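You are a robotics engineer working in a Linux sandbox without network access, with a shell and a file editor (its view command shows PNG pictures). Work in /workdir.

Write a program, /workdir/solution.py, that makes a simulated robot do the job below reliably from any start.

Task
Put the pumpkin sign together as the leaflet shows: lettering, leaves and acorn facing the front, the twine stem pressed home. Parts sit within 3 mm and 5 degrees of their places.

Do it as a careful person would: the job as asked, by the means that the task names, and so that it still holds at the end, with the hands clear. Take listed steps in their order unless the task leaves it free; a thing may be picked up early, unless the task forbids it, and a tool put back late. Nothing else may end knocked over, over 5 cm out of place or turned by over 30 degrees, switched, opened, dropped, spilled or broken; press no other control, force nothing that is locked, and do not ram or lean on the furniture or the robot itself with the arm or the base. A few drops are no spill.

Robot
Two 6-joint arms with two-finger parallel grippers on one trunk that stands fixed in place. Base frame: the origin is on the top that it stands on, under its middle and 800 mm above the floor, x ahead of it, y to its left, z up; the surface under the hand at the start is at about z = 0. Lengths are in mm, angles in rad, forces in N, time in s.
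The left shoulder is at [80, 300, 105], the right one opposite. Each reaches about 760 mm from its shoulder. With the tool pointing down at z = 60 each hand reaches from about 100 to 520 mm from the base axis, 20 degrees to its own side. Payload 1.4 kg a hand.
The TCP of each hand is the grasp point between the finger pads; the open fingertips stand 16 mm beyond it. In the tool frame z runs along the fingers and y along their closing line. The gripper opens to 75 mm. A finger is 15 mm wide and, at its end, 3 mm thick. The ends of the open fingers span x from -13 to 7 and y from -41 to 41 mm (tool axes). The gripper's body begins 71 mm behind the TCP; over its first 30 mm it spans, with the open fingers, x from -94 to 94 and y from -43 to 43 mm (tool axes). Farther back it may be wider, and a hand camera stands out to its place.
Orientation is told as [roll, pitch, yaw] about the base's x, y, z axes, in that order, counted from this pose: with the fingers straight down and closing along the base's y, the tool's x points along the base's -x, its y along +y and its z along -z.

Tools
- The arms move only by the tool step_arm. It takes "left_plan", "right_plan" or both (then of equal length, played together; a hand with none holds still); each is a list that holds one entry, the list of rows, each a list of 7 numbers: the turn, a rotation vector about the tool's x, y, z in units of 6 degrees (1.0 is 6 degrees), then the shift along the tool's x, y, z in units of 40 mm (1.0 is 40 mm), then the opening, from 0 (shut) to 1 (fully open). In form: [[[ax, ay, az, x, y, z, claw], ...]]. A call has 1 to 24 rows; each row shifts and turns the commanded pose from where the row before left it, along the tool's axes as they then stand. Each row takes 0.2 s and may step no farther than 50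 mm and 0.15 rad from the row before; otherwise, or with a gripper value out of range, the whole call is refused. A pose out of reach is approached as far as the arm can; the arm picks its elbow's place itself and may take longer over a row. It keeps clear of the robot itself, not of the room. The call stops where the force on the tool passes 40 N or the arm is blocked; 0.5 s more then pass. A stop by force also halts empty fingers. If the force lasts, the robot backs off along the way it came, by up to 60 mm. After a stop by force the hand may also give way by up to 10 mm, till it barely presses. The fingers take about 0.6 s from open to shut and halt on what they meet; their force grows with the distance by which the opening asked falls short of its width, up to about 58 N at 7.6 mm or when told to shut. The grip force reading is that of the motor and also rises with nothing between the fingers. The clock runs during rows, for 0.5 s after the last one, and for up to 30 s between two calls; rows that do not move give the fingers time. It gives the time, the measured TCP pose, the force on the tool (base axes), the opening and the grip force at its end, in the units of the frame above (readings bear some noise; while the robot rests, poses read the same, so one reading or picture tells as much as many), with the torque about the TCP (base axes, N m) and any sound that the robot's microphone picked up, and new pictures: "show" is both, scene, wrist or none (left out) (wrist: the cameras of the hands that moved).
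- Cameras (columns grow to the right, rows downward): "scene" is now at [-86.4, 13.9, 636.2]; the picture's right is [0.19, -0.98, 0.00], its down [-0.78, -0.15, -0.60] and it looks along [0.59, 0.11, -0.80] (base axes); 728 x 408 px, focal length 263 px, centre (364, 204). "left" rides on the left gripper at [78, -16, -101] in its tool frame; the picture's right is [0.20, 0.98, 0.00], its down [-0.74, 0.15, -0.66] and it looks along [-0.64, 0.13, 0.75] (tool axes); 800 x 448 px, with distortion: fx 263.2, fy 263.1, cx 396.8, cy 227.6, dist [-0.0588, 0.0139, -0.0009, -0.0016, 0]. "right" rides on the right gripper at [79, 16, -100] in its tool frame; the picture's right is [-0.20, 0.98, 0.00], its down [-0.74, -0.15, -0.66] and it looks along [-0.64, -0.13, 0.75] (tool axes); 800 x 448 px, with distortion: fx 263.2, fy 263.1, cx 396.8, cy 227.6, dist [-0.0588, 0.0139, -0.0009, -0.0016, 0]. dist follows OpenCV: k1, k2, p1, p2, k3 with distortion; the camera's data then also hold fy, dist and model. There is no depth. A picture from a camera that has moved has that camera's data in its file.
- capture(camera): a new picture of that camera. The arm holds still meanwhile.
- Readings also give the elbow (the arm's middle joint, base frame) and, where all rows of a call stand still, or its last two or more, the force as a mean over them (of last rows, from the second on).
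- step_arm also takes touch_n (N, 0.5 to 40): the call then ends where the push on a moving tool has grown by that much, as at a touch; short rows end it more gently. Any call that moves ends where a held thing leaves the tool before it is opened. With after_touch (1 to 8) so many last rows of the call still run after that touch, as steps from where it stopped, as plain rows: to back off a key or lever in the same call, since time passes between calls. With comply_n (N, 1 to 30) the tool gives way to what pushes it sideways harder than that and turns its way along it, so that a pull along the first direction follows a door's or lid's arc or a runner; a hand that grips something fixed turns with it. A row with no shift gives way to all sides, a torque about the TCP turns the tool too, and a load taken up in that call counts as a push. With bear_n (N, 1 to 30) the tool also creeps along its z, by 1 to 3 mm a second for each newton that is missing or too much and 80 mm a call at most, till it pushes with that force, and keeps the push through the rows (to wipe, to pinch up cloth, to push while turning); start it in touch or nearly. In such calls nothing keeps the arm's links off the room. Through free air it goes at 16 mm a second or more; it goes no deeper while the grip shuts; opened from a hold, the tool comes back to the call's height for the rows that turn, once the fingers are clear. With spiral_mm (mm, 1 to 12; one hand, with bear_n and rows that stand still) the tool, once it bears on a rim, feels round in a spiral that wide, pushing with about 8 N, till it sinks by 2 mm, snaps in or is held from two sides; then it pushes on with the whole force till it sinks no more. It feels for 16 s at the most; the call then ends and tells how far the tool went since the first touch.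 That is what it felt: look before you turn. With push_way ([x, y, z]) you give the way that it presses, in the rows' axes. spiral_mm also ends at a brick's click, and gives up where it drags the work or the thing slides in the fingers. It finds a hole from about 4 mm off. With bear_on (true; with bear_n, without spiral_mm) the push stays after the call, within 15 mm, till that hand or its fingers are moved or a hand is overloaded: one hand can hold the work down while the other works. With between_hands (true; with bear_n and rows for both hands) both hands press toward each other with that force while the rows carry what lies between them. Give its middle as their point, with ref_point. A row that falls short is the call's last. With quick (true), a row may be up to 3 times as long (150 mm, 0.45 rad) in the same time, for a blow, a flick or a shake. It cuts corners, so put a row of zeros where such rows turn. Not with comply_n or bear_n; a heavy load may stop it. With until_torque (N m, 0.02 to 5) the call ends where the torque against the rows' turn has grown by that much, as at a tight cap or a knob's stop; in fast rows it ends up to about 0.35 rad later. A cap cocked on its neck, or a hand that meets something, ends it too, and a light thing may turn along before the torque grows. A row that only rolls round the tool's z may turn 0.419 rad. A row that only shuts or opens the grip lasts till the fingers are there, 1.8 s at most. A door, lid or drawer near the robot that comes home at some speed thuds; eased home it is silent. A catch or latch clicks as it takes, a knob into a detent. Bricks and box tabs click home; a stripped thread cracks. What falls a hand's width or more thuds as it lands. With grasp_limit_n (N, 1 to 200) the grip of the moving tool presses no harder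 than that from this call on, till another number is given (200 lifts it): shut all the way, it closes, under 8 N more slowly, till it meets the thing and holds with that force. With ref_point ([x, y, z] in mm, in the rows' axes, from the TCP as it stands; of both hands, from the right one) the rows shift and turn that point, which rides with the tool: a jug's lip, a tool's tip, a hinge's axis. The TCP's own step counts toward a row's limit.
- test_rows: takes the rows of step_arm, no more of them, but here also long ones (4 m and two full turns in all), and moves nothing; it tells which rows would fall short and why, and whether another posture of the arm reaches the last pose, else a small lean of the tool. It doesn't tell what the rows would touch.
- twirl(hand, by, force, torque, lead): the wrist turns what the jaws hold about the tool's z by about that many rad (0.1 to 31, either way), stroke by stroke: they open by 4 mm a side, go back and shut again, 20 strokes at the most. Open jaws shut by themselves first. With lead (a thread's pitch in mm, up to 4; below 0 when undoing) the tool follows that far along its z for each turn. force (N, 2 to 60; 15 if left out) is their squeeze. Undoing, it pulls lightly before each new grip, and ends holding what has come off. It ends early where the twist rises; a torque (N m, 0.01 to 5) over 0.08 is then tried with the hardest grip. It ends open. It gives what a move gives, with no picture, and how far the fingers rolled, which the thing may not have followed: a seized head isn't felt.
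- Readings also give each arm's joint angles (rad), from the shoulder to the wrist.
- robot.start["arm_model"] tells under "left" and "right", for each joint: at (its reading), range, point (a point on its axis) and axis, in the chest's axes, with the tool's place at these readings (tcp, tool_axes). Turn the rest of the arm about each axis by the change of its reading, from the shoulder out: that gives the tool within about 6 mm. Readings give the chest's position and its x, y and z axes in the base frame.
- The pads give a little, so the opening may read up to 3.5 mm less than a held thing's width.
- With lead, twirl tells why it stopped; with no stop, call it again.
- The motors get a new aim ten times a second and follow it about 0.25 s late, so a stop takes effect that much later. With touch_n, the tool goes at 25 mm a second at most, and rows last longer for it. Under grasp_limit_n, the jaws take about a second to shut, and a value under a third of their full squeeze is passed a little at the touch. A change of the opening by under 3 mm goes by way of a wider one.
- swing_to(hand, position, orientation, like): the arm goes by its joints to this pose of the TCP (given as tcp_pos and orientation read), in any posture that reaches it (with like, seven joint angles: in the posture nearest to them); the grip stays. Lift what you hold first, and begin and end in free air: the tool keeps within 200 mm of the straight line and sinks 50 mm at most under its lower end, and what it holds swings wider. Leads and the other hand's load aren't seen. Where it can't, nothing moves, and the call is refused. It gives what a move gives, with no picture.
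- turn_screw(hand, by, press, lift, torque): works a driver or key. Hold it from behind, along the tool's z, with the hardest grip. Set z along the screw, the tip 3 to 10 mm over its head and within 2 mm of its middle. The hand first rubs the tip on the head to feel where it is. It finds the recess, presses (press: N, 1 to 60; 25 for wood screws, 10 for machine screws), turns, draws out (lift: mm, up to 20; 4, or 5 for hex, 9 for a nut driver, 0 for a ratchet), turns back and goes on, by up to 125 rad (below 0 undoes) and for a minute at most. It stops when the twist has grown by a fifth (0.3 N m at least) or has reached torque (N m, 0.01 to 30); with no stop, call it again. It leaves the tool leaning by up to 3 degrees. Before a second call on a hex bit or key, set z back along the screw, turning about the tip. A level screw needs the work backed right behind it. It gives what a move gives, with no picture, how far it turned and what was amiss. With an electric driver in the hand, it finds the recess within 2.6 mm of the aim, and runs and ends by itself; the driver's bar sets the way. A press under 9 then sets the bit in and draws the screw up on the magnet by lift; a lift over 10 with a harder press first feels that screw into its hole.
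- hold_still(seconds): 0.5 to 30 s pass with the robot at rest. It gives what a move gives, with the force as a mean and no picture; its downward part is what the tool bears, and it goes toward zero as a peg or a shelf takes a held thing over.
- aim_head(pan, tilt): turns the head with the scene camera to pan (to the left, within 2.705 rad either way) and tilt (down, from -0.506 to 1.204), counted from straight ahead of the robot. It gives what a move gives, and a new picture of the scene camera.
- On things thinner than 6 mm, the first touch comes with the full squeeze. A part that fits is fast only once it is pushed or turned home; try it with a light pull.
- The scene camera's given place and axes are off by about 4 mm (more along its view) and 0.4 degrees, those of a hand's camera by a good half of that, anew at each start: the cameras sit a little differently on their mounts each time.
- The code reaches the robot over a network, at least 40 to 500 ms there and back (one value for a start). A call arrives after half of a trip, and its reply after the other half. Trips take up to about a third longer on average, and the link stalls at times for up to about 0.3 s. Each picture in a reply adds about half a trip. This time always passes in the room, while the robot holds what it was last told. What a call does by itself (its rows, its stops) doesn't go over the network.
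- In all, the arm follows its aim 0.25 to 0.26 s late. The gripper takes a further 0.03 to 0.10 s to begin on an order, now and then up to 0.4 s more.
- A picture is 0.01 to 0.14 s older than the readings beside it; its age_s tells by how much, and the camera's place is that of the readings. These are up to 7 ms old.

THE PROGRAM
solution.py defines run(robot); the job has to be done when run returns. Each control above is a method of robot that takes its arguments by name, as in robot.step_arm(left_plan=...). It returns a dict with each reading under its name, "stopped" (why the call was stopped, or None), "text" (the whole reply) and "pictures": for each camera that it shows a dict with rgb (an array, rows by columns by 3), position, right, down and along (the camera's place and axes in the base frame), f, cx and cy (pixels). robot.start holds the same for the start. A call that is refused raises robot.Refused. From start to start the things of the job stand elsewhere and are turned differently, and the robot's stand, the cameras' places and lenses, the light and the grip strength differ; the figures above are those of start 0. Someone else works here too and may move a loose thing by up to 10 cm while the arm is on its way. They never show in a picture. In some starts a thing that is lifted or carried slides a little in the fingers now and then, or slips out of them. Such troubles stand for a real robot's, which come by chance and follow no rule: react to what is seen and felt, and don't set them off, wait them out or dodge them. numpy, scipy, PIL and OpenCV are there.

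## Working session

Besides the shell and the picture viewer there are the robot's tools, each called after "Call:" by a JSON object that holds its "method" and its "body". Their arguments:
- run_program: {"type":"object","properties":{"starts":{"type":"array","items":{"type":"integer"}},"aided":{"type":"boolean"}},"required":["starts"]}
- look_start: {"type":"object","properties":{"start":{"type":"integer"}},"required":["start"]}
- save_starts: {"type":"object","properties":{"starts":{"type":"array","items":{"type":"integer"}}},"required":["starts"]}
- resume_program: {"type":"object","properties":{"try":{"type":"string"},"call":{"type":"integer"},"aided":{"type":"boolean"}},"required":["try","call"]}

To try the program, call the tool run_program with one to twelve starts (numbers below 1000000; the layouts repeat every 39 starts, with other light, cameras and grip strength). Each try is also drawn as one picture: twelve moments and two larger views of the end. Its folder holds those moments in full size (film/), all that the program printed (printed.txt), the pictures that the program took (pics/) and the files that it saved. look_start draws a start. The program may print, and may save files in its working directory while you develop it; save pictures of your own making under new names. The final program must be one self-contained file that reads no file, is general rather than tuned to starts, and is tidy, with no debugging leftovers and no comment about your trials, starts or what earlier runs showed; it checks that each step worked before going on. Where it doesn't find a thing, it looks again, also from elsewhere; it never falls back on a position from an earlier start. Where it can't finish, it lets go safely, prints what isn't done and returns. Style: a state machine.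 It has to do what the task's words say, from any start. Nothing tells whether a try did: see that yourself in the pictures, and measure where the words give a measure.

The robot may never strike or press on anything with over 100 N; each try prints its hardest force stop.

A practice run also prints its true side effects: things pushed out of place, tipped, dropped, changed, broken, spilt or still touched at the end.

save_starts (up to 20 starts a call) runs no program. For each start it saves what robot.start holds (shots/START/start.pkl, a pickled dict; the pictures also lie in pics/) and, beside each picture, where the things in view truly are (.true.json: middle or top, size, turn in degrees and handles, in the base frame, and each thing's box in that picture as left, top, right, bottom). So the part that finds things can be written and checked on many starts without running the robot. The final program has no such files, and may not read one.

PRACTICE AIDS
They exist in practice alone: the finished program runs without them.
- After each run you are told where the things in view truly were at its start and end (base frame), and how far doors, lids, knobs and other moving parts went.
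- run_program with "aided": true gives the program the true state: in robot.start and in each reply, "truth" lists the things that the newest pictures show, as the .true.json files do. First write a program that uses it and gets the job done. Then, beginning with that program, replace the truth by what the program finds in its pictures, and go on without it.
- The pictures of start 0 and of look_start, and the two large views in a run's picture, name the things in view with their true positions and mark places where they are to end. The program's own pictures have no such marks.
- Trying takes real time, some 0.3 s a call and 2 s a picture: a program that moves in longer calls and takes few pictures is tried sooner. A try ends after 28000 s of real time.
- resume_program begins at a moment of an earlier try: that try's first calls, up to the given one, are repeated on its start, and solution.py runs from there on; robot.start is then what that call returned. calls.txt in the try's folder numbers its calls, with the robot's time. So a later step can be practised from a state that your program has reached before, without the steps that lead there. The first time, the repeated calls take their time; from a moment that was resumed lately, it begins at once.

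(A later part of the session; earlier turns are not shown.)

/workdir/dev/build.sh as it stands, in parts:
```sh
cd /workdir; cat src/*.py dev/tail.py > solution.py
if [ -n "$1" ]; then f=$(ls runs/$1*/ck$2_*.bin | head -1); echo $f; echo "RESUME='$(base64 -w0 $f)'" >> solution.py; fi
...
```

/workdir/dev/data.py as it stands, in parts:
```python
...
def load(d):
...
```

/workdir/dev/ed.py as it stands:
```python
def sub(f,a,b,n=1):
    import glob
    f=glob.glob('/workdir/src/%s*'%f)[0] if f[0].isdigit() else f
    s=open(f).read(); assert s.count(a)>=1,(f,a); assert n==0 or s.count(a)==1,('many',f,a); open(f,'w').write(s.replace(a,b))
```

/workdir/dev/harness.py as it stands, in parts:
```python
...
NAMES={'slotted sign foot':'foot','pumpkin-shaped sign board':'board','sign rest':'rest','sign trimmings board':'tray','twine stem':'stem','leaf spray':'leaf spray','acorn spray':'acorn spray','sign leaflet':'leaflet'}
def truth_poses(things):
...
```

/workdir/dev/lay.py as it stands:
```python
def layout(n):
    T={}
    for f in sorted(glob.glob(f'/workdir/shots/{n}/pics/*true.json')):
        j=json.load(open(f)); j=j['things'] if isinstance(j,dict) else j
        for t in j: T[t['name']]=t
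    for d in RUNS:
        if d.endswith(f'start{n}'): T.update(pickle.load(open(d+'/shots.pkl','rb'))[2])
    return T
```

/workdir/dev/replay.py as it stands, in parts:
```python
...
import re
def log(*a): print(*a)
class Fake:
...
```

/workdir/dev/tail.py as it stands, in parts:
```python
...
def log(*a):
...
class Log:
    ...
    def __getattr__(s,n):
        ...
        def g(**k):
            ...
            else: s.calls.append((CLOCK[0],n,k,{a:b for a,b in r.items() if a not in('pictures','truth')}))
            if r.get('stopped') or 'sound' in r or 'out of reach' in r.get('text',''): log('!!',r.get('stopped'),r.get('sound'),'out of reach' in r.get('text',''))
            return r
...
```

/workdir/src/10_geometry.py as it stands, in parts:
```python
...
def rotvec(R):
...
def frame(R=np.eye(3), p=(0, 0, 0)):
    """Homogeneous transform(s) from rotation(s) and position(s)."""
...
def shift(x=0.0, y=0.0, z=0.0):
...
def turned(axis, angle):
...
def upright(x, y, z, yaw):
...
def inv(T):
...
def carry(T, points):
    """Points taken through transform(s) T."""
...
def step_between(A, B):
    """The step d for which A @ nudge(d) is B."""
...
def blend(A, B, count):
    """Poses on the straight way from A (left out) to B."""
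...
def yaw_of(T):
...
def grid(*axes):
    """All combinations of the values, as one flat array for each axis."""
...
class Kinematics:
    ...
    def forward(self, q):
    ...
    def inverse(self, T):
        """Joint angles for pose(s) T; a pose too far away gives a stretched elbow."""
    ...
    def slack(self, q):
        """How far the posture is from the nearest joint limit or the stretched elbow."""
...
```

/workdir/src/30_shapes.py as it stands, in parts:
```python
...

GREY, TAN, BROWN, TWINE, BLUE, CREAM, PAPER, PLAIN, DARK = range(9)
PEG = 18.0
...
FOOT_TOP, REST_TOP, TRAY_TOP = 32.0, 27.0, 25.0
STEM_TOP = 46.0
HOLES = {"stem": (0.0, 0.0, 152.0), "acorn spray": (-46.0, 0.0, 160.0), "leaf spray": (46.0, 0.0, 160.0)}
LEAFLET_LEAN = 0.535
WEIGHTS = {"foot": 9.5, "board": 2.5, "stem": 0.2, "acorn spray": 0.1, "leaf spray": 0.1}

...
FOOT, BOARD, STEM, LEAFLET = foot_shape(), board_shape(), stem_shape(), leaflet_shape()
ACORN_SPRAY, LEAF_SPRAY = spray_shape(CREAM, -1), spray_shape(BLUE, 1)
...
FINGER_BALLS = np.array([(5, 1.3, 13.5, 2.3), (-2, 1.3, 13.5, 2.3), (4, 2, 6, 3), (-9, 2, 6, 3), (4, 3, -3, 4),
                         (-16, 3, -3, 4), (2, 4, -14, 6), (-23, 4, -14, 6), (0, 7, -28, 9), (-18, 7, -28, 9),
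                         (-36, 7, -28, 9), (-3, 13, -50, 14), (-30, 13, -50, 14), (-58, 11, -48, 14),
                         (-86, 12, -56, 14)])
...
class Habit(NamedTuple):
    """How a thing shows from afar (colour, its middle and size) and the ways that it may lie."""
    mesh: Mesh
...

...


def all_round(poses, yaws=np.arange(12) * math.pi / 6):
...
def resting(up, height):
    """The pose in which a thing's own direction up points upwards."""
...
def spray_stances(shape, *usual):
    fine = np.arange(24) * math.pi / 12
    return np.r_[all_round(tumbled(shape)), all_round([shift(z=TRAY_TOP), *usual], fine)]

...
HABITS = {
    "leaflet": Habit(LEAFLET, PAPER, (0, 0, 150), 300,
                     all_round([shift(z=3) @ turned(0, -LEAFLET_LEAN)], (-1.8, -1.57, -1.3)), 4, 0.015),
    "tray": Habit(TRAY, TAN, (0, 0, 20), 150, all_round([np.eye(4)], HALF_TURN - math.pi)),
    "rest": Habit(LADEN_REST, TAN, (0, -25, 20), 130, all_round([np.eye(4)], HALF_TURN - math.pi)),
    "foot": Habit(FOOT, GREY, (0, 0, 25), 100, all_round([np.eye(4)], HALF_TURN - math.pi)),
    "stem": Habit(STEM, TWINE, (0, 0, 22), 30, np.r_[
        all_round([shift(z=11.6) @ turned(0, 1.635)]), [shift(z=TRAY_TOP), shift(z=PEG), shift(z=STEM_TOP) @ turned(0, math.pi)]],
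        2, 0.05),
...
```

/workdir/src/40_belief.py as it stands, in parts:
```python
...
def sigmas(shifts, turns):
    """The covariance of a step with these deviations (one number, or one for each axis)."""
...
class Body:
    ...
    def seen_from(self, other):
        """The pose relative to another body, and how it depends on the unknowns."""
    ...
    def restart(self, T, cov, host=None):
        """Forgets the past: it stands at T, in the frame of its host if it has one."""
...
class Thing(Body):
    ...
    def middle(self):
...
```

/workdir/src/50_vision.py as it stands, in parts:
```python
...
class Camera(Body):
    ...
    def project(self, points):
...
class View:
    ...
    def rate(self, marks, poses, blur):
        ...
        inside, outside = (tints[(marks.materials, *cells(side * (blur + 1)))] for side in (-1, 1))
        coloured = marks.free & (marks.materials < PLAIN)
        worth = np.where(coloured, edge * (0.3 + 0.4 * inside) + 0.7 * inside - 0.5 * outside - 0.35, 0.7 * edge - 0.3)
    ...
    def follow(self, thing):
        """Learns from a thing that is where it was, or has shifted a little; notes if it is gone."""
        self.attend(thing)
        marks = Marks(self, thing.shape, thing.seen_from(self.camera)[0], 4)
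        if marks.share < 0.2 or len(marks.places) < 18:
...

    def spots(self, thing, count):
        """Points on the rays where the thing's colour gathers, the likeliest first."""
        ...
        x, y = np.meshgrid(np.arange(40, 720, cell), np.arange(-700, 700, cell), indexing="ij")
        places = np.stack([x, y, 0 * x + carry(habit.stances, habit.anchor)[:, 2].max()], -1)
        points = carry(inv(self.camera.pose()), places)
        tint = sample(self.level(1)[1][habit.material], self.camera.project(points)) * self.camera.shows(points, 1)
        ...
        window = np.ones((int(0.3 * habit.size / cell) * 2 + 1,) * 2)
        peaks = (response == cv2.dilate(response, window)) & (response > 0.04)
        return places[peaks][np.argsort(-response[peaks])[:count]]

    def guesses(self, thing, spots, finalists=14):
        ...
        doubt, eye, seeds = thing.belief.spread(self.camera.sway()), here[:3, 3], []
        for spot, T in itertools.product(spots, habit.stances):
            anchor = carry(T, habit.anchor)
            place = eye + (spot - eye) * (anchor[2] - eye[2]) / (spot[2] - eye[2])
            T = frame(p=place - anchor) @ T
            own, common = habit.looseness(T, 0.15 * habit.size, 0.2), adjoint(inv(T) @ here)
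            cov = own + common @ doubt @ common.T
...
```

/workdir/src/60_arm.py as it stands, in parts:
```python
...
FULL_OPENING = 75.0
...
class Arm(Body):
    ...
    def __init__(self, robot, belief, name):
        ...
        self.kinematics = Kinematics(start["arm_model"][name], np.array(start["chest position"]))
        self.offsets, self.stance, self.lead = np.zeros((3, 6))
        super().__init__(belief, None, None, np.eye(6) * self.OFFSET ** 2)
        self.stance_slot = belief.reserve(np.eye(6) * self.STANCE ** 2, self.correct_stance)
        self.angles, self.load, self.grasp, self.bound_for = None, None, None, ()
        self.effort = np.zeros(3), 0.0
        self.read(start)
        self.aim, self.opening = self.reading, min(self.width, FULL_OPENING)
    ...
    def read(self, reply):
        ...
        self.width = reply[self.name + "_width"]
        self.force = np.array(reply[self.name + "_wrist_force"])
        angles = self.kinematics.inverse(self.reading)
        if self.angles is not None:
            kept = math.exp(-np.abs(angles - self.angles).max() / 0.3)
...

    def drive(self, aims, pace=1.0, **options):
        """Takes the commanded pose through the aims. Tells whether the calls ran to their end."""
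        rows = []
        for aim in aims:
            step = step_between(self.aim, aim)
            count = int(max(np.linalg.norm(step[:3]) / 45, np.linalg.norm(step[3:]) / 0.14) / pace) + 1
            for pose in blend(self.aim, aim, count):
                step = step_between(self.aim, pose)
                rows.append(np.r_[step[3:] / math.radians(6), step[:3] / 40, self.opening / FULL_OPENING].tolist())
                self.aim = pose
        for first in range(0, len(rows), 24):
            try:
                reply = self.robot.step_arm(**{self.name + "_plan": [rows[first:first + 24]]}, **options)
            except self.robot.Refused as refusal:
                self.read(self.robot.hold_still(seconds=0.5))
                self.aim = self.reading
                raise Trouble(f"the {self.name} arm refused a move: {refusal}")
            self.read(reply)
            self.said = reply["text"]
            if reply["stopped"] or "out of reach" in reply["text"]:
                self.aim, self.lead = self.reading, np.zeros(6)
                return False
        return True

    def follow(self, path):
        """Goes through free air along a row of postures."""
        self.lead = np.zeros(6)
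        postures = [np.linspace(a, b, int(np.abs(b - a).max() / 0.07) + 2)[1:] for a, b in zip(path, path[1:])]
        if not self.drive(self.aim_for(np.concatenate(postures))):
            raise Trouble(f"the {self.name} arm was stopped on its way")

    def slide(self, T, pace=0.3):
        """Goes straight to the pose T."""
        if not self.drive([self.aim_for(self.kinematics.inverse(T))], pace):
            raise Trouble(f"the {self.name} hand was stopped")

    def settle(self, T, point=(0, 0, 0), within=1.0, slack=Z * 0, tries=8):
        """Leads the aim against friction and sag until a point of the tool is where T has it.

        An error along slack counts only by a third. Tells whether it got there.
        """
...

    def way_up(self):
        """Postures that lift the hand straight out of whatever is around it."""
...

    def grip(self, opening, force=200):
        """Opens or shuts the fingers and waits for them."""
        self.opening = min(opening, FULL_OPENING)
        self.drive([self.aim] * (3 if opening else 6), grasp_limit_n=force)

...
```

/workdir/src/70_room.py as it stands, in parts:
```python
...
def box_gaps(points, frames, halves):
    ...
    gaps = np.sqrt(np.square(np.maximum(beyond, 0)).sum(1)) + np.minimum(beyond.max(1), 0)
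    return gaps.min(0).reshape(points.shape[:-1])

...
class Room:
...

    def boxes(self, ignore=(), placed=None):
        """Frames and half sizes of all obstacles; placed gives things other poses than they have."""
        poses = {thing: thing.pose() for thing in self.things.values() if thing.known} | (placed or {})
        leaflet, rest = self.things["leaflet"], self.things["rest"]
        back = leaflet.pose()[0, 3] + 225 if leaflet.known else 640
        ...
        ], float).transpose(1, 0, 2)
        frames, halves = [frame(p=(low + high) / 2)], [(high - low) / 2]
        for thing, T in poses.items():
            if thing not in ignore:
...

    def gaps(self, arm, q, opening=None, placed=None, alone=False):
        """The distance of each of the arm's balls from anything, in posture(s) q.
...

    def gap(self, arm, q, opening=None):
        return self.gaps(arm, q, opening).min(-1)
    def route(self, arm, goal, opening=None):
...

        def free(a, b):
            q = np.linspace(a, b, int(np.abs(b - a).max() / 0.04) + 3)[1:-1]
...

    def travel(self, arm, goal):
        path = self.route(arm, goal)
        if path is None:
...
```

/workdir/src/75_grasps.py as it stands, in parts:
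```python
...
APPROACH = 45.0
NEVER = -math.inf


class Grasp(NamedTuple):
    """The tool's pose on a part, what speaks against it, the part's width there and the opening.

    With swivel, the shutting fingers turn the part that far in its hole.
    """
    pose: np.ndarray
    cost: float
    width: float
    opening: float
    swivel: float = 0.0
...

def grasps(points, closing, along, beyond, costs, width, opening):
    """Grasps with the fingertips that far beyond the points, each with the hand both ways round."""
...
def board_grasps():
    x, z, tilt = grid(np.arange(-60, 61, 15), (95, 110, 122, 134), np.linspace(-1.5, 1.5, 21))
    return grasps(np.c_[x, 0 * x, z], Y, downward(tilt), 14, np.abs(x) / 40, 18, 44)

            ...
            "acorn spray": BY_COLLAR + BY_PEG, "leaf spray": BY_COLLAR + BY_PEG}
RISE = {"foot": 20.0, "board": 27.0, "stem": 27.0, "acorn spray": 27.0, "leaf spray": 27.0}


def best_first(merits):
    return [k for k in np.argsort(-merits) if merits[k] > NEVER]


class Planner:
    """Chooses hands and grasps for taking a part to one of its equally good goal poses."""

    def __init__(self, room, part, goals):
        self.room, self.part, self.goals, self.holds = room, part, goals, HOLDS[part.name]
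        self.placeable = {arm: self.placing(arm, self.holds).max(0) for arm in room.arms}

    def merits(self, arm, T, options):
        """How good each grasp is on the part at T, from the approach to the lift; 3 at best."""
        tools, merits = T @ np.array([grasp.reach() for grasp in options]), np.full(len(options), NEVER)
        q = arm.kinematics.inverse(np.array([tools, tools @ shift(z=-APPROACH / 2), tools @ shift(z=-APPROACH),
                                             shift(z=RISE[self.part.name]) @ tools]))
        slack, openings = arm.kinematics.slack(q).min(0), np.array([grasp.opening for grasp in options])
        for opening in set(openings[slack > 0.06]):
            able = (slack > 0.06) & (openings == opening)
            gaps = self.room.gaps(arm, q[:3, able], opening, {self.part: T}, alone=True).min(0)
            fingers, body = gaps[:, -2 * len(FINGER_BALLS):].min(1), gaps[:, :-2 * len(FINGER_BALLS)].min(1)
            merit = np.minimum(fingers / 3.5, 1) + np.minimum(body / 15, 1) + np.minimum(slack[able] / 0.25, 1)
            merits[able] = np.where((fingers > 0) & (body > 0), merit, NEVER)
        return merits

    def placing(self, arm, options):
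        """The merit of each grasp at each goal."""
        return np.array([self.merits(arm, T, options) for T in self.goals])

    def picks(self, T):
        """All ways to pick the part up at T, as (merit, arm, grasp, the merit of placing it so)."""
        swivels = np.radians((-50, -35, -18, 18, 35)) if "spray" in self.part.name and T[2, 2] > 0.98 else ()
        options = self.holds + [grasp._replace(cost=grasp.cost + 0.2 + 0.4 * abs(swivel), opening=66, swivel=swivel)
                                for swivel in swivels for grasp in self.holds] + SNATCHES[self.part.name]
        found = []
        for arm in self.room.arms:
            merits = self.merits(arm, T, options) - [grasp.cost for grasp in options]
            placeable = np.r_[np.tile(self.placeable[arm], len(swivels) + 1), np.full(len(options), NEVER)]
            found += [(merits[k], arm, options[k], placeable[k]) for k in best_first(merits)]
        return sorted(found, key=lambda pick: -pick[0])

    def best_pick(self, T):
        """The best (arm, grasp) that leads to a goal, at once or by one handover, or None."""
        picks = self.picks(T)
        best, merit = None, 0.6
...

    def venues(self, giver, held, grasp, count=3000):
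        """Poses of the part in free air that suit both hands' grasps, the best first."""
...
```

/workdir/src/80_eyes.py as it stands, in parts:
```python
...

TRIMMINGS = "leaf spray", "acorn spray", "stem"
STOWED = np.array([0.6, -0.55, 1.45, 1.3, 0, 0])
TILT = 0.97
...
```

```bash
cd /workdir; python - <<'EOF'
s=open('src/60_arm.py').read()
a=s.index('    def drive(self'); b=s.index('    def way_up(self)')
new='''    def drive(self, aims, pace=1.0, **options):
        """Takes the commanded pose through the aims. Raises Trouble unless the calls run to their end."""
        rows = []
        for aim in aims:
            step = step_between(self.aim, aim)
            count = int(max(np.linalg.norm(step[:3]) / 45, np.linalg.norm(step[3:]) / 0.14) / pace) + 1
            for pose in blend(self.aim, aim, count):
                step = step_between(self.aim, pose)
                rows.append(np.r_[step[3:] / math.radians(6), step[:3] / 40, self.opening / FULL_OPENING].tolist())
                self.aim = pose
        for first in range(0, len(rows), 24):
            try:
                reply = self.robot.step_arm(**{self.name + "_plan": [rows[first:first + 24]]}, **options)
                stop = reply["stopped"] or ("out of reach" if "out of reach" in reply["text"] else None)
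            except self.robot.Refused as refusal:
                reply, stop = self.robot.hold_still(seconds=0.5), refusal
            self.read(reply)
            if stop:
                self.aim = self.reading
                raise Trouble(f"the {self.name} arm was stopped: {stop}")
            self.check_load()

    def holds(self, grasp):
        return max(grasp.width - 6, 0.8) < self.width < grasp.width + 6

    def check_load(self):
        if self.load and not self.holds(self.grasp):
            raise Trouble(f"the {self.load.name} has slipped from the {self.name} hand")

    def follow(self, path):
        """Goes through free air along a row of postures."""
        aims = []
        for a, b in zip(path, path[1:]):
            self.lead = self.droop + self.friction * np.clip((b - a) / 0.05, -0.7, 0.7)
            aims += list(self.aim_for(np.linspace(a, b, int(np.abs(b - a).max() / 0.07) + 2)[1:]))
        self.drive(aims, 0.7 if self.load else 1.0)

    def slide(self, T, urge=0.0, pace=0.3):
        """Goes straight to the pose T, each joint led by as much as its friction holds it back."""
        goal = self.kinematics.inverse(T)
        self.lead = self.droop + self.friction * np.clip((goal - self.joints()) / 0.003, -1, 1) + urge
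        self.drive([self.aim_for(goal)], pace)

    def settle(self, T, point=(0, 0, 0), within=1.0, slack=0.0, tries=6):
        """Repeats a slide through free air until a point of the tool is where T has it.

        It may end too high by slack. The slides tell how far each joint droops and sticks.
        """
        goal, urge = self.kinematics.inverse(T), np.zeros(6)
        for _ in range(tries):
            before = self.joints()
            self.slide(T, urge)
            error, moved = goal - self.joints(), self.joints() - before
            way = np.sign(moved) * (np.abs(moved) > 0.004) * (moved * (goal - before) > 0)
            news = np.clip(self.lead + error - self.droop - way * self.friction, -0.01, 0.01) * np.abs(way)
            self.droop = self.droop + 0.25 * news
            self.friction = np.clip(self.friction + 0.15 * way * news, 0.002, 0.02)
            urge = np.where(error * (goal - before) > 0, np.clip(urge + 0.6 * error, -0.03, 0.03), 0)
            miss = carry(self.pose(), point) - carry(T, point)
            miss[2] -= np.clip(miss[2], 0, slack)
            if np.linalg.norm(miss) < within and np.linalg.norm(step_between(self.pose(), T)[3:]) < 0.015 * within + 0.008:
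                break
        log("      settle", _ + 1, within, carry(self.pose(), point) - carry(T, point))

'''
s=s[:a]+new+s[b:]
open('src/60_arm.py','w').write(s)
exec(open('dev/ed.py').read())
sub('60','''        self.offsets, self.stance, self.lead = np.zeros((3, 6))
''','''        self.offsets, self.stance, self.lead, self.droop = np.zeros((4, 6))
        self.friction = np.array([5, 8, 9, 7, 8, 6]) / 1000
''')
sub('60','''        self.force = np.array(reply[self.name + "_wrist_force"])
''','''        self.force = np.array(reply[self.name + "_wrist_force"])
        self.heard += str(reply.get("heard") or "")
''')
sub('60','''        self.effort = np.zeros(3), 0.0
''','''        self.effort, self.heard = (np.zeros(3), 0.0), ""
''')
sub('60','''    def grip(self, opening, force=200):
        """Opens or shuts the fingers and waits for them."""
        self.opening = min(opening, FULL_OPENING)
        self.drive([self.aim] * (3 if opening else 6), grasp_limit_n=force)''','''    def grip(self, opening):
        """Opens or shuts the fingers and waits for them."""
        if opening != self.opening:
            self.opening = opening
            self.drive([self.aim] * (2 if opening else 4))''')
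sub('dev/tail.py',"""if r.get('stopped') or 'sound' in r or""","""if r.get('stopped') or r.get('heard') or""")
sub('dev/tail.py',"""r.get('sound'),""","""r.get('heard'),""")
# board judged by its edges alone
sub('30','GREY, TAN, BROWN, TWINE, BLUE, CREAM, PAPER, PLAIN, DARK = range(9)','GREY, TAN, TWINE, BLUE, CREAM, PAPER, BROWN, PLAIN, DARK = range(9)')
sub('50','marks.materials < PLAIN','marks.materials < BROWN')
EOF
cat >> dev/replay.py <<'EOF'
import io,zlib
def ck(run,call):
    f=glob.glob('/workdir/runs/%s*/ck%d_*.bin'%(run,call))[0]
    u=pickle.Unpickler(io.BytesIO(zlib.decompress(open(f,'rb').read()))); u.persistent_load=lambda k:None if k=='robot' else globals()[k]
    return u.load()[0]
EOF
ls runs/015_start12/*.bin; cat > dev/w1.py <<'EOF'
exec(open('/workdir/dev/replay.py').read())
job=ck('015_start12',309); R=job.room; L,Rr=job.arms; TH=job.things
B=TH['board']
for name,arm in(('acorn spray',L),('leaf spray',Rr)):
    part=TH[name]; PL=Planner(R,part,job.goals(part)); m=PL.placeable[arm]-[g.cost for g in PL.holds]; g=PL.holds[np.argmax(m)]
    w=R.other(arm); w.angles=STOWED*(w.side,1,1,1,1,1)
    arm.angles=arm.kinematics.inverse(shift(z=25)@PL.goals[0]@g.pose)-arm.offsets; arm.width=4; w.width=0
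    mouth=carry(PL.goals[0],(0,0,8))
    for side in [(-1,0,.5),(-1,w.side*.7,.6),(1,0,.7),(1,w.side*.7,.8),(0,w.side,.8)]:
        q=R.vantages(job.eyes.hands[w],mouth,135,np.array(side),(B,part,TH['stem']))
        print(name,side,len(q),[(carry(w.kinematics.forward(x)@job.eyes.hands[w].local,(0,0,0))-mouth).round() for x in q[:3]])
EOF
python dev/w1.py
```

```text
runs/015_start12/ck0_wake.bin
runs/015_start12/ck117_deliver.bin
runs/015_start12/ck221_choose.bin
runs/015_start12/ck221_fetch.bin
runs/015_start12/ck257_deliver.bin
runs/015_start12/ck309_choose.bin
runs/015_start12/ck309_fetch.bin
runs/015_start12/ck333_deliver.bin
runs/015_start12/ck37_choose.bin
runs/015_start12/ck37_fetch.bin
runs/015_start12/ck65_deliver.bin
runs/015_start12/ck79_choose.bin
runs/015_start12/ck79_fetch.bin
runs/015_start12/ck9_survey.bin
acorn spray (-1, 0, 0.5) 0 []
acorn spray (-1, -0.7, 0.6) 0 []
acorn spray (1, 0, 0.7) 75 [array([101.,  11.,  68.]), array([118.,   3.,  76.]), array([85., -6., 92.])]
acorn spray (1, -0.7, 0.8) 41 [array([ 74., -59.,  82.]), array([ 84., -62.,  78.]), array([ 79., -59.,  93.])]
acorn spray (0, -1, 0.8) 31 [array([  1., -93.,  68.]), array([ -8., -89.,  77.]), array([ -5., -90.,  87.])]
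leaf spray (-1, 0, 0.5) 0 []
leaf spray (-1, 0.7, 0.6) 0 []
leaf spray (1, 0, 0.7) 66 [array([105.,  -0.,  70.]), array([104.,   0.,  79.]), array([114.,  -0.,  74.])]
leaf spray (1, 0.7, 0.8) 31 [array([48., 99., 34.]), array([107.,  80.,  94.]), array([50., 94., 80.])]
leaf spray (0, 1, 0.8) 30 [array([-11.,  78.,  85.]), array([ -2., 109.,  57.]), array([-3., 87., 75.])]
```

```bash
cd /workdir; cp -r src dev/src_v1; python - <<'EOF'
exec(open('dev/ed.py').read())
# ---- shapes / habits
sub('30','''all_round([shift(z=TRAY_TOP), *usual], fine)]''','''all_round([np.eye(4), *usual], fine)]''')
sub('30','''[shift(z=TRAY_TOP), shift(z=PEG), shift(z=STEM_TOP)''','''[np.eye(4), shift(z=PEG), shift(z=STEM_TOP)''')
sub('30','''    "stem": Habit(''','''    "board": Habit(BOARD, BROWN, (0, 0, 90), 150,
                   all_round([shift(z=14) @ turned(0, side * math.pi / 2) for side in (1, -1)]), 10, 0.12),
    "stem": Habit(''')
sub('30','''    """How a thing shows from afar (colour, its middle and size) and the ways that it may lie."""''','''    """How a thing shows from afar (colour, its middle and size) and the ways that it may lie on a surface."""''')
sub('30','''WEIGHTS =''','''TRIMMINGS = "leaf spray", "acorn spray", "stem"
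WEIGHTS =''')
# ---- vision
sub('50','''        places = np.stack([x, y, 0 * x + carry(habit.stances, habit.anchor)[:, 2].max()], -1)
''','''        places = np.stack([x, y, 0 * x + max(habit.anchor[2], 25)], -1)
''')
sub('50','''        peaks = (response == cv2.dilate(response, window)) & (response > 0.04)
''','''        peaks = (response == cv2.dilate(response, window)) & (response > 0.04)
        peaks[peaks] = box_gaps(places[peaks], *self.room.bounds()) > -20
''')
sub('50','''        for spot, T in itertools.product(spots, habit.stances):
            anchor = carry(T, habit.anchor)
            place = eye + (spot - eye) * (anchor[2] - eye[2]) / (spot[2] - eye[2])
            T = frame(p=place - anchor) @ T
            own,''','''        for spot, level, T in itertools.product(spots, self.room.levels(thing), habit.stances):
            anchor = carry(T, habit.anchor)
            place = eye + (spot - eye) * (anchor[2] + level - eye[2]) / (spot[2] - eye[2])
            T = frame(p=place - anchor) @ T
            if not self.room.bears(thing, T, level):
                continue
            own,''')
sub('50','''    def spots(self''','''    def lettered(self, board):
        """Whether the board's face that the camera sees bears the light lettering."""
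        T = board.seen_from(self.camera)[0]
        x, z = grid(np.arange(-70, 71, 2), np.arange(60, 125, 2))
        points = carry(T, np.c_[x, 0 * x + 9 * np.sign(inv(T)[1, 3]), z])
        self.attend(board)
        points = points[self.camera.shows(points) & ~self.blocked(points)]
        if len(points) < 0.7 * len(x):
            return None
        light = sample(self.image[..., 0], self.camera.project(points)[None])
        return bool(np.mean(light > 1.45 * np.percentile(light, 30)) > 0.04)

    def spots(self''')
# ---- room
sub('70','''    def boxes(self, ignore=(), placed=None):
        """Frames and half sizes of all obstacles; placed gives things other poses than they have."""
        poses = {thing: thing.pose() for thing in self.things.values() if thing.known} | (placed or {})
''','''    def bounds(self):
        """Frames and half sizes of the boxes that hem the work place in."""
''')
sub('70','''        frames, halves = [frame(p=(low + high) / 2)], [(high - low) / 2]
''','''        return frame(p=(low + high) / 2), (high - low) / 2

    def boxes(self, ignore=(), placed=None):
        """The same for all obstacles; placed gives things other poses than they have."""
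        poses = {thing: thing.pose() for thing in self.things.values() if thing.known} | (placed or {})
        frames, halves = ([each] for each in self.bounds())
''')
sub('70','''    def gaps(self, arm''','''    def levels(self, thing):
        """The heights of the surfaces that a thing may lie on."""
        return (0.0, TRAY_TOP, FOOT_TOP) if thing.name in TRIMMINGS else (0.0,)

    def bears(self, thing, T, level):
        """Whether there is a surface at that height under the thing at T."""
        place = carry(T, HABITS[thing.name].anchor)
        for slab in (self.things[name] for name in ("tray", "rest", "foot") if thing.name in TRIMMINGS):
            beyond = np.max(np.abs(carry(inv(slab.pose()), place)[:2]) - slab.shape.points.max(0)[:2])
            if slab.known and beyond < (15 if level else -25):
                return abs(slab.shape.points[:, 2].max() - level) < 3
        return level == 0 and T[2, 3] >= 0

    def gaps(self, arm''')
sub('50','''        self.attend(thing)
        doubt, eye''','''        self.attend(thing)
        doubt, eye''')
sub('70','''    return gaps.min(0).reshape(points.shape[:-1])''','''    return gaps.min(0).reshape(points.shape[:-1])''')
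sub('70','''        def free(a, b):''','''        def free(a, b):''')
sub('70','''    def travel(self, arm, goal):
        path = self.route(arm, goal)''','''    def travel(self, arm, goal):
        path = self.route(arm, goal) if arm.kinematics.slack(goal) > 0.02 else None''')
# ---- grasps
s=open('src/75_grasps.py').read()
a=s.index('class Grasp('); b=s.index('def grasps(')
s=s[:a]+'''class Grasp(NamedTuple):
    """The tool's pose on a part, what speaks against it, the part's width there and the opening."""
    pose: np.ndarray
    cost: float
    width: float
    opening: float


'''+s[b:]
a=s.index('class Planner:'); b=s.index('    def venues(')
s=s[:a]+'''class Planner:
    """Chooses hands and grasps for taking a part to one of its equally good goal poses."""

    def __init__(self, room, part, goals):
        self.room, self.part, self.goals, self.holds = room, part, goals, HOLDS[part.name]
        self.options = self.holds + SNATCHES[part.name]
        self.placeable = {arm: self.placing(arm, self.holds).max(0) for arm in room.arms}
        self.passable = {}

    def merits(self, arm, T, options):
        """How good each grasp is on the part at T, from the approach to the lift; 3 at best."""
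        tools, merits = T @ np.array([grasp.pose for grasp in options]), np.full(len(options), NEVER)
        q = arm.kinematics.inverse(np.array([tools, tools @ shift(z=-APPROACH / 2), tools @ shift(z=-APPROACH),
                                             shift(z=RISE[self.part.name]) @ tools]))
        slack, openings = arm.kinematics.slack(q).min(0), np.array([grasp.opening for grasp in options])
        for opening in set(openings[slack > 0.06]):
            able = (slack > 0.06) & (openings == opening)
            gaps = self.room.gaps(arm, q[:3, able], opening, {self.part: T}, alone=True).min(0)
            fingers, body = gaps[:, -2 * len(FINGER_BALLS):].min(1), gaps[:, :-2 * len(FINGER_BALLS)].min(1)
            merit = np.minimum(fingers / 3.5, 1) + np.minimum(body / 15, 1) + np.minimum(slack[able] / 0.25, 1)
            merits[able] = np.where((fingers > 0) & (body > 0), merit, NEVER)
        return merits

    def placing(self, arm, options):
        """The merit of each grasp at each goal."""
        return np.array([self.merits(arm, T, options) for T in self.goals])

    def picking(self, T):
        """The merit of each option on the part at T, less its cost: one row for each arm."""
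        costs = [grasp.cost for grasp in self.options]
        return np.array([self.merits(arm, T, self.options) - costs for arm in self.room.arms])

    def best_pick(self, T, least=0.6):
        """The best (merit, arm, grasp) that leads from T to a goal, at once or by a handover, or None."""
        arms, merits, best = self.room.arms, self.picking(T), None
        direct = merits[:, :len(self.holds)] + [self.placeable[arm] for arm in arms] - 3
        if direct.max() > least:
            hand, k = np.unravel_index(direct.argmax(), direct.shape)
            best, least = (direct.max(), arms[hand], self.holds[k]), direct.max()
        for hand, k in zip(*np.unravel_index(np.array(best_first(merits.ravel())[:300], int), merits.shape)):
            if merits[hand, k] - HANDOVER < least + 0.15 * bool(best) or self.part.name == "foot":
                break
            if (hand, k) not in self.passable:
                self.passable[hand, k] = next(self.meetings(arms[hand], self.options[k]), [NEVER])[0]
            merit = merits[hand, k] + self.passable[hand, k] - 3 - HANDOVER
            if merit > least:
                best, least = (merit, arms[hand], self.options[k]), merit
        return best

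    def detour(self, T, places):
        """The best (arm, grasp, place) for moving the part first, to where it is easier to take, or None."""
        merits, best, least = self.picking(T), None, 0.6
        if merits.max() < least:
            return None
        for tried, place in enumerate(places):
            both = np.minimum(merits, self.picking(place))
            onward = self.best_pick(place) if both.max() > least else None
            merit = min(both.max(), onward[0]) + 0.1 * (both.max() + onward[0] - 6) if onward else NEVER
            if merit > least or (onward and not best):
                hand, k = np.unravel_index(both.argmax(), both.shape)
                best, least = (self.room.arms[hand], self.options[k], place), max(merit, least)
            if least > 2.4 - 0.03 * tried:
                break
        return best

    def meetings(self, giver, held, least=0.9):
        """Handovers from the grasp held, as (merit, the taker's grasp, the part's pose), the best first."""
        taker = self.room.other(giver)
        merits = self.placeable[taker] - [grasp.cost for grasp in self.holds]
        able = np.nonzero(merits > least)[0]
        if not len(able):
            return
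        tools = np.array([self.holds[k].pose for k in able])
        theirs, mine = giver.hand_balls(held.opening, True), taker.hand_balls(self.holds[0].opening, True)
        centres = carry(np.array([tools, tools @ shift(z=-APPROACH / 2)]), mine[:, :3])
        apart = (ball_gaps(centres, carry(held.pose, theirs[:, :3]), theirs[:, 3]) - mine[:, 3]).min((0, 2))
        merits = merits[able] + np.minimum(apart / 12, 1) - 1
        for k in best_first(np.where((apart > 3) & (merits > least), merits, NEVER))[:4]:
            for T in self.venues(giver, held, self.holds[able[k]])[:3]:
                yield merits[k], self.holds[able[k]], T

'''+s[b:]
s=s.replace('NEVER = -math.inf\n','HANDOVER = 0.7\nNEVER = -math.inf\n')
s=s.replace('RISE = {"foot": 20.0,','RISE = {"foot": 15.0,')
open('src/75_grasps.py','w').write(s)
sub('70','''    def gap(self, arm''','''    def parkings(self, part, stances, site, count=60):
        """Poses in which a part lies on the open table, clear of the things and of the site."""
        right, left = self.things["tray"].middle()[1] - 150, self.things["rest"].middle()[1] + 60
        places = self.random.uniform((120, right, 0, -math.pi), (440, left, 0, math.pi), (3000, 4))
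        stances = np.array([nearest_stance(T, np.eye(4), part.shape.middle) for T in stances])
        poses = upright(*places.T) @ self.random.choice(stances, len(places))
        dots = carry(poses, part.shape.dots)
        gaps = np.minimum(box_gaps(dots, *self.boxes((part,))), box_gaps(dots, site @ FOOT.boxes, FOOT.halves) - 15)
        bases = np.array([arm.kinematics.base * (1, 1, 0) for arm in self.arms])
        gaps = np.minimum(gaps, ball_gaps(dots, bases, 75)).min(1)
        return poses[np.argsort(-np.minimum(gaps, 40), kind="stable")[:count]]

    def gap(self, arm''')
EOF
cat > dev/r3.py <<'EOF'
exec(open('/workdir/dev/replay.py').read()); exec(open('/workdir/dev/harness.py').read()); exec(open('/workdir/dev/data.py').read()); exec(open('/workdir/dev/lay.py').read())
job=Job(Fake(pickle.load(open('/workdir/shots/0/start.pkl','rb')))); R=job.room; TH=R.things
for a in job.arms: a.angles=STOWED*(a.side,1,1,1,1,1)
ST={73:resting((-0.64, 0.71, 0.3), 9),66:resting((0.34, 0.85, 0.41), 11),99:resting((0, -1, -0.16), 9.7)}; ST[63]=ST[66]; ST[37]=ST[73]
def setup(n):
    T=layout(n); P=truth_poses(T.values())
    if 'rest' not in P or 'tray' not in P: return
    P['board']=P['rest']@shift(z=7); P['leaf spray']=P['tray']@shift(-0,-60,25)
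    for k,S in(('acorn spray',None),('twine stem',shift(z=11.6)@turned(0,1.635))):
        t=T[k]
        if t['tilt']<10: continue
        S=ST[t['tilt']] if S is None else S; S=turned(2,math.radians(t['yaw'])-yaw_of(S))@S; sh=TH[NAMES[k]].shape
        P[NAMES[k]]=frame(p=(np.array(t['centre'])-carry(S,sh.middle))*(1,1,0))@S
    P.setdefault('leaflet',upright(450,0,3,-1.57)@turned(0,-LEAFLET_LEAN))
    for k,t in TH.items(): t.restart(P[k],sigmas(1,.01)); t.known=True
    return P
if __name__=='__main__':
  for n in map(int,sys.argv[1:]):
    P=setup(n)
    if not P: continue
    t0=time.time(); S=[]
    for x in range(130,400,10):
        F=upright(x,0,0,-math.pi/2); d=carry(F,FOOT.dots); S.append((min(box_gaps(d,*R.boxes((TH['foot'],TH['acorn spray']))).min(),25)-abs(x-260)/20,x,F))
    g,x,F=max(S,key=lambda s:s[0]); row='%d x%d g%.0f'%(n,x,g+abs(x-260)/20); B=F@shift(z=12)
    block=box_gaps(carry(TH['acorn spray'].pose(),ACORN_SPRAY.dots),F@FOOT.boxes,FOOT.halves).min()<15
    for k,name in enumerate(('acorn spray',)*int(block)+('foot','board','stem','acorn spray','leaf spray')):
        t=TH[name]; goals={'foot':[F,F@turned(2,math.pi)],'board':[B]}.get(name) or [B@shift(*HOLES[name])@turned(2,a) for a in(np.arange(12)*math.pi/6 if name=='stem' else [0])]
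        PL=Planner(R,t,goals); pk=None if block and k==0 else PL.best_pick(t.pose()); row+=' | %s'%name[:2]; T=t.pose()
        if (not pk or pk[0]<1.2) and name in TRIMMINGS:
            d=PL.detour(T,T@turned(2,np.radians([s*a for a in(30,50,70,90) for s in(1,-1)])) if T[2,2]>.99 else R.parkings(t,[T],F))
            row+=' (%.1f of %.1f)'%(pk[0] if pk else 0,PL.picking(T).max())
            if d: row+=' D%s(%d %d %d)'%(d[0].name[0],*d[2][:2,3],np.degrees(rotvec(d[2][:3,:3]@T[:3,:3].T)[2])); t.restart(d[2],sigmas(1,.01)); pk=PL.best_pick(d[2])
            if block and k==0: continue
        if pk:
            m,arm,g=pk; row+=' %s%.1f'%(arm.name[0],m)+('' if PL.placing(arm,[g]).max()>1 else '>')
        else: row+=' NONE'
        t.restart(goals[0],sigmas(1,.01))
    print(row,'%.0fs'%(time.time()-t0),flush=True)
EOF
sed -i 's/^def log(\*a): print(\*a)/def log(*a): os.environ.get("V") and print(*a)/' dev/replay.py; sed -i '/^TRIMMINGS = /d' src/80_eyes.py
python - <<'EOF'
exec(open('/workdir/dev/replay.py').read())
for r,c in(('015_start12',37),('015_start26',37)):
    j=ck(r,c); print(j.things['leaf spray'].seen_from(j.things['tray'])[0][:3,3],j.things['stem'].seen_from(j.things['tray'])[0][:3,3])
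EOF
(python dev/r3.py $(seq 0 2 38) > v/r3a.txt 2>&1 &) ; timeout 560 python dev/r3.py $(seq 1 2 38); cat v/r3a.txt
```

```text
[-10.204 -59.898  24.487] [-55.172  50.368  24.85 ]
[-10.058 -59.841  24.936] [-123.969   96.87    11.466]
Traceback (most recent call last):
  File "/workdir/dev/r3.py", line 2, in <module>
    job=Job(Fake(pickle.load(open('/workdir/shots/0/start.pkl','rb')))); R=job.room; TH=R.things
            ~~~~^^^^^^^^^^^^^^^^^^^^^^^^^^^^^^^^^^^^^^^^^^^^^^^^^^^^^^
TypeError: Fake() takes no argumentsTraceback (most recent call last):
  File "/workdir/dev/r3.py", line 2, in <module>
    job=Job(Fake(pickle.load(open('/workdir/shots/0/start.pkl','rb')))); R=job.room; TH=R.things
            ~~~~^^^^^^^^^^^^^^^^^^^^^^^^^^^^^^^^^^^^^^^^^^^^^^^^^^^^^^
TypeError: Fake() takes no arguments
```

```bash
cd /workdir; cat dev/data.py | head; sed -i 's/^job=Job(Fake(pickle.load(open(\(.*\)))));/job=Job(type("F",(),dict(start=pickle.load(open(\1)))));/; s/shift(-0,-60,25)/shift(-10,-60,25)/' dev/r3.py; head -2 dev/r3.py | tail -1
(python dev/r3.py $(seq 0 2 38) > v/r3a.txt 2>&1 &) ; timeout 560 python dev/r3.py $(seq 1 2 38); cat v/r3a.txt
```

```text
exec(open('/workdir/dev/common.py').read()); exec(open('/workdir/dev/harness.py').read()); exec(open('/workdir/dev/collect.py').read())
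RUNS=[d for d in sorted(glob.glob('/workdir/runs/01[01]_*')) if not d.endswith(('t11','t35'))]
class Fake: pass
def load(d):
    st,shots,truth=pickle.load(open(d+'/shots.pkl','rb')); f=Fake(); f.start=st; R=Rig(f)
    R.cams['scene']=Camera(R.belief,'scene',[p for t,n,r,p in shots if n=='scene'][0])
    return R,shots,truth
job=Job(type("F",(),dict(start=pickle.load(open('/workdir/shots/0/start.pkl','rb'))))); R=job.room; TH=R.things
1 x180 g25 | fo r3.0 | bo r3.0 | st r2.9 | ac r2.0> | le (0.0 of 2.8) Dr(252 -358 -69) r2.7 1s
3 x140 g25 | fo r3.0 | bo r3.0 | st r1.7> | ac r1.7> | le r2.0 1s
5 x170 g25 | fo r3.0 | bo r3.0 | st r1.8> | ac (0.0 of 2.9) Dl(302 -158 8) r1.7> | le r1.7 2s
7 x210 g25 | fo r3.0 | bo r3.0 | st r2.9 | ac (0.6 of 2.0) Dr(134 -478 -2) r1.8> | le (0.0 of 2.8) Dr(292 -370 -50) r2.9 3s
9 x130 g22 | fo r3.0 | bo l3.0 | st r2.7 | ac r2.0> | le (0.0 of 2.8) Dr(219 -389 -70) r2.3 1s
11 x200 g25 | ac (0.0 of 2.3) Dr(131 -431 -50) | fo l3.0 | bo r3.0 | st l3.0 | ac r2.2> | le (1.2 of 2.7) Dr(289 -299 -49) r2.9 1s
13 x170 g25 | fo l3.0 | bo l3.0 | st r2.4 | ac (0.8 of 1.9) Dl(341 -117 115) r2.2> | le (0.0 of 2.5) Dr(233 -324 -29) r1.6 2s
15 x260 g25 | ac (0.0 of 2.5) Dr(383 -64 140) | fo l3.0 | bo r2.3 | st (0.0 of -inf) NONE | ac r1.9> | le r1.8 2s
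19 x130 g25 | ac (0.0 of 2.1) Dl(142 474 -110) | fo l2.7 | bo r0.8> | st l3.0 | ac l1.8> | le r2.9 2s
27 x170 g25 | ac (0.0 of 3.0) Dr(182 379 9) | fo l3.0 | bo NONE | st l3.0 | ac l1.8> | le r2.9 2s
29 x130 g21 | fo l3.0 | bo l0.7 | st r2.0 | ac r2.2> | le r2.2 0s
31 x210 g25 | fo r2.9 | bo r1.9 | st l3.0 | ac (0.0 of 1.5) Dr(217 -335 159) r2.1> | le r2.9 2s
33 x160 g25 | fo r3.0 | bo l3.0 | st r2.9 | ac r1.5> | le (0.0 of 2.7) Dr(241 -331 -50) r1.9 1s
35 x170 g25 | fo l3.0 | bo r1.9 | st l2.9 | ac r2.1> | le r2.9 0s
0 x180 g25 | fo r3.0 | bo l3.0 | st r2.9 | ac r2.0> | le (0.0 of 2.6) Dr(239 -299 50) l1.3> 1s
2 x210 g25 | fo r2.8 | bo r3.0 | st r1.7> | ac (0.0 of 1.6) NONE | le (0.0 of 2.6) Dr(245 -251 -29) r1.9 3s
4 x260 g25 | fo r2.8 | bo r2.2 | st l3.0 | ac (0.0 of 1.1) NONE | le (0.0 of 2.7) Dr(293 -251 -29) r2.7 3s
6 x140 g25 | fo r3.0 | bo r3.0 | st (0.0 of -inf) NONE | ac r2.0> | le (0.0 of 2.9) Dr(232 -379 -70) r2.3 1s
8 x230 g25 | fo l3.0 | bo r3.0 | st l2.0 | ac (0.0 of 2.9) Dr(417 105 -10) l2.0 | le (0.0 of 2.7) Dr(277 -220 -50) r2.9 2s
10 x150 g25 | fo l3.0 | bo r0.8 | st l2.9 | ac l2.5 | le r2.9 0s
12 x180 g25 | fo l3.0 | bo r2.6 | st l3.0 | ac r1.8> | le r2.9 1s
14 x190 g25 | fo r2.8 | bo r3.0 | st r2.9 | ac r1.7> | le r1.4 0s
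16 x190 g25 | fo r3.0 | bo r3.0 | st r3.0 | ac (0.0 of 2.6) Dr(355 -231 3) r2.1> | le (0.0 of 2.9) Dr(289 -449 -69) r2.9 2s
18 x260 g25 | fo l3.0 | bo r2.2 | st l3.0 | ac r1.6> | le r2.5 0s
20 x130 g25 | fo l3.0 | bo NONE | st l3.0 | ac (1.1 of 2.8) Dr(336 299 17) l2.7 | le r2.9 1s
26 x260 g25 | fo l3.0 | bo r2.2 | st r1.4> | ac r1.7> | le r1.9 0s
30 x140 g25 | ac (0.0 of 3.0) Dr(411 -256 1) | fo l3.0 | bo r0.8> | st r1.7> | ac r2.2> | le r2.9 1s
32 x220 g25 | fo l3.0 | bo l2.4 | st r1.4> | ac (0.0 of 2.6) Dr(420 -359 -77) r2.1> | le l1.5> 1s
34 x170 g25 | fo r3.0 | bo r3.0 | st r2.7 | ac r1.7> | le l1.3> 0s
```

```bash
cd /workdir; python - <<'EOF'
exec(open('dev/ed.py').read())
sub('75','np.abs(x) / 40, 18, 44','(x / 80) ** 2, 18, 44')
sub('75','''    """Chooses hands and grasps for taking a part to one of its equally good goal poses."""

    def __init__(self, room, part, goals):
        self.room, self.part, self.goals, self.holds = room, part, goals, HOLDS[part.name]
        self.options = self.holds + SNATCHES[part.name]
''','''    """Chooses hands and grasps for taking a part to one of its equally good goal poses.

    The scene gives the poses that other things will have by then.
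    """

    def __init__(self, room, part, goals, scene=()):
        self.room, self.part, self.goals, self.scene = room, part, goals, dict(scene)
        self.holds, self.options = HOLDS[part.name], HOLDS[part.name] + SNATCHES[part.name]
''')
sub('75','opening, {self.part: T}, alone=True)','opening, self.scene | {self.part: T}, alone=True)')
s=open('src/75_grasps.py').read()
a=s.index('    def detour('); b=s.index('    def meetings(')
s=s[:a]+'''    def detour(self, merits, places, then):
        """The best (arm, grasp, place) for moving the part first, or None.

        merits rate the options by which it can be had; the planner then is to take it on from the place.
        """
        arms, best, least = self.room.arms, None, NEVER
        handy = np.zeros(len(places), bool)
        for hand, k in ranked(merits, 0.6)[:8]:
            kinematics = arms[hand].kinematics
            handy |= kinematics.slack(kinematics.inverse(places @ self.options[k].pose)) > 0.12
        for tried, place in enumerate(places[handy][:70]):
            both = np.minimum(merits, self.picking(place))
            onward = then.best_pick(place) if both.max() > 0.6 else None
            if onward and both.max() + onward[0] > least:
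                hand, k = ranked(both)[0]
                best, least = (arms[hand], self.options[k], place), both.max() + onward[0]
            if least > merits.max() + 2.5 - 0.03 * tried:
                break
        return best

'''+s[b:]
open('src/75_grasps.py','w').write(s)
sub('75','''def best_first(merits):
    return [k for k in np.argsort(-merits) if merits[k] > NEVER]
''','''def best_first(merits, least=NEVER):
    return [k for k in np.argsort(-merits) if merits[k] > least]


def ranked(merits, least=NEVER):
    """The (row, column) of the merits above least, the best first."""
    return [divmod(k, merits.shape[1]) for k in best_first(merits.ravel(), least)]
''')
sub('75','''            hand, k = np.unravel_index(direct.argmax(), direct.shape)
''','''            hand, k = ranked(direct)[0]
''')
sub('75','''zip(*np.unravel_index(np.array(best_first(merits.ravel())[:300], int), merits.shape)):''','''ranked(merits)[:300]:''')
sub('70','site, count=60):','site):')
sub('70','''kind="stable")[:count]]''','''kind="stable")[:np.sum(gaps > 20)]]''')
s=open('dev/r3.py').read()
s=s[:s.index("    block=")]+'''    def G(name): return {'foot':[F,F@turned(2,math.pi)],'board':[B]}.get(name) or [B@shift(*HOLES[name])@turned(2,a) for a in(np.arange(12)*math.pi/6 if name=='stem' else [0])]
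    def det(name,then):
        t=TH[name]; T=t.pose(); PL=Planner(R,t,G(name))
        d=PL.detour(PL.picking(T),T@turned(2,np.radians([s*a for a in(30,50,70,90) for s in(1,-1)])) if T[2,2]>.99 else R.parkings(t,[T],F),then or PL)
        if d: t.restart(d[2],sigmas(1,.01))
        return ' D%s(%d %d %d)'%(d[0].name[0],*d[2][:2,3],np.degrees(rotvec(d[2][:3,:3]@T[:3,:3].T)[2])) if d else ' D-'
    for name in('acorn spray','stem'):
        t=TH[name]; PL=Planner(R,t,G(name),{TH['foot']:F,TH['board']:B}); pk=PL.best_pick(t.pose(),1.2)
        if not pk or box_gaps(carry(t.pose(),t.shape.dots),F@FOOT.boxes,FOOT.halves).min()<12: row+=' | early '+name[:2]+det(name,PL)
    for k,name in enumerate(('foot','board','stem','acorn spray','leaf spray')):
        t=TH[name]; PL=Planner(R,t,G(name)); pk=PL.best_pick(t.pose()); row+=' | %s'%name[:2]; T=t.pose()
        if (not pk or pk[0]<1.5) and name in TRIMMINGS:
            row+=' (%.1f)'%(pk[0] if pk else 0)+det(name,None); pk=PL.best_pick(t.pose())
        if pk:
            m,arm,g=pk; row+=' %s%.1f'%(arm.name[0],m)+('' if PL.placing(arm,[g]).max()>1 else '>')
        else: row+=' NONE'
        t.restart(G(name)[0],sigmas(1,.01))
    print(row,'%.0fs'%(time.time()-t0),flush=True)
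'''
open('dev/r3.py','w').write(s)
EOF
(python dev/r3.py $(seq 0 2 38) > v/r3a.txt 2>&1 &) ; timeout 560 python dev/r3.py $(seq 1 2 38); sleep 8; cat v/r3a.txt
```

```text
1 x180 g25 | fo r3.0 | bo r3.0 | st r2.9 | ac r2.0> | le (0.0) Dr(252 -358 -69) r2.7 1s
3 x140 g25 | fo r3.0 | bo r3.0 | st r1.7> | ac r1.7> | le r2.0 1s
5 x170 g25 | early ac D- | fo r3.0 | bo r3.0 | st r1.8> | ac (0.0) Dl(326 -97 20) r2.2> | le r1.7 3s
7 x210 g25 | early ac Dr(117 -478 -2) | fo r3.0 | bo r3.0 | st r2.9 | ac r2.1> | le (0.0) Dr(292 -370 -50) r2.9 2s
9 x130 g22 | fo r3.0 | bo r3.0 | st r2.7 | ac r2.0> | le (0.0) Dr(219 -389 -70) r2.3 1s
11 x200 g25 | early ac Dr(173 -464 -33) | fo l3.0 | bo r3.0 | st l3.0 | ac r2.2> | le (1.2) Dr(289 -299 -49) r2.9 2s
13 x170 g25 | early ac Dl(371 -137 51) | fo l3.0 | bo l3.0 | st r2.4 | ac r2.2> | le (0.0) Dr(233 -324 -29) r1.6 2s
15 x260 g25 | early ac Dr(164 -131 -44) | early st D- | fo l3.0 | bo r2.9 | st (0.0) D- NONE | ac r1.9> | le r1.8 3s
19 x130 g25 | early ac Dl(334 251 24) | fo l2.7 | bo r1.7> | st l3.0 | ac l2.8 | le r2.9 1s
27 x170 g25 | early ac Dr(390 -140 -42) | fo l3.0 | bo r0.9> | st r3.0 | ac l2.4 | le r2.9 3s
29 x130 g21 | fo l3.0 | bo l1.7 | st r2.0 | ac r2.2> | le r2.2 1s
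31 x210 g25 | early ac Dr(272 -312 -139) | fo r2.9 | bo r2.7 | st l3.0 | ac l2.5 | le r2.9 1s
33 x160 g25 | fo r3.0 | bo r3.0 | st r2.9 | ac (1.5) Dr(402 -490 -84) r2.1> | le (0.0) Dr(241 -331 -50) r1.9 2s
35 x170 g25 | fo l3.0 | bo r2.7 | st l2.9 | ac r2.1> | le r2.9 1s
0 x180 g25 | fo r3.0 | bo r3.0 | st r2.9 | ac r2.0> | le (0.0) Dr(239 -299 50) l1.3> 1s
2 x210 g25 | early ac D- | fo r2.8 | bo r3.0 | st r1.7> | ac (0.0) D- NONE | le (0.0) Dr(245 -251 -29) r1.9 3s
4 x260 g25 | early ac Dr(195 -254 54) | fo r2.8 | bo r2.9 | st l3.0 | ac r1.9> | le (0.0) Dr(293 -251 -29) r2.7 3s
6 x140 g25 | early st D- | fo r3.0 | bo r3.0 | st (0.0) D- NONE | ac r2.0> | le (0.0) Dr(232 -379 -70) r2.3 2s
8 x230 g25 | early ac Dr(419 118 -11) | fo l3.0 | bo r3.0 | st l2.0 | ac l2.1 | le (0.0) Dr(277 -220 -50) r2.9 2s
10 x150 g25 | fo l3.0 | bo r1.7> | st r2.9 | ac l2.5 | le r2.9 1s
12 x180 g25 | fo l3.0 | bo r3.0 | st l3.0 | ac r1.8> | le r2.9 1s
14 x190 g25 | fo r2.8 | bo r3.0 | st r2.9 | ac r1.7> | le (1.4) Dr(297 -302 -29) r2.9 1s
16 x190 g25 | early ac Dr(158 -595 -96) | fo r3.0 | bo r3.0 | st r3.0 | ac r2.1> | le (0.0) Dr(289 -449 -49) r2.1 2s
18 x260 g25 | fo l3.0 | bo r2.9 | st l3.0 | ac r1.6> | le r2.5 1s
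20 x130 g25 | early ac Dr(368 251 -1) | fo l3.0 | bo NONE | st l3.0 | ac l2.8 | le r2.9 2s
26 x260 g25 | early ac Dr(201 211 125) | fo l3.0 | bo r2.9 | st r1.9> | ac r1.8> | le r1.9 3s
30 x140 g25 | early ac Dr(442 -216 59) | fo l3.0 | bo r1.7> | st r1.7> | ac r2.2> | le r2.9 2s
32 x220 g25 | early ac Dr(400 -356 -67) | fo l3.0 | bo r2.9 | st (1.4) Dr(155 -160 -41) r2.7 | ac r2.1> | le l1.5> 4s
34 x170 g25 | fo r3.0 | bo r3.0 | st r2.7 | ac r1.7> | le (1.3) Dr(263 -288 -29) r2.3 1s
```

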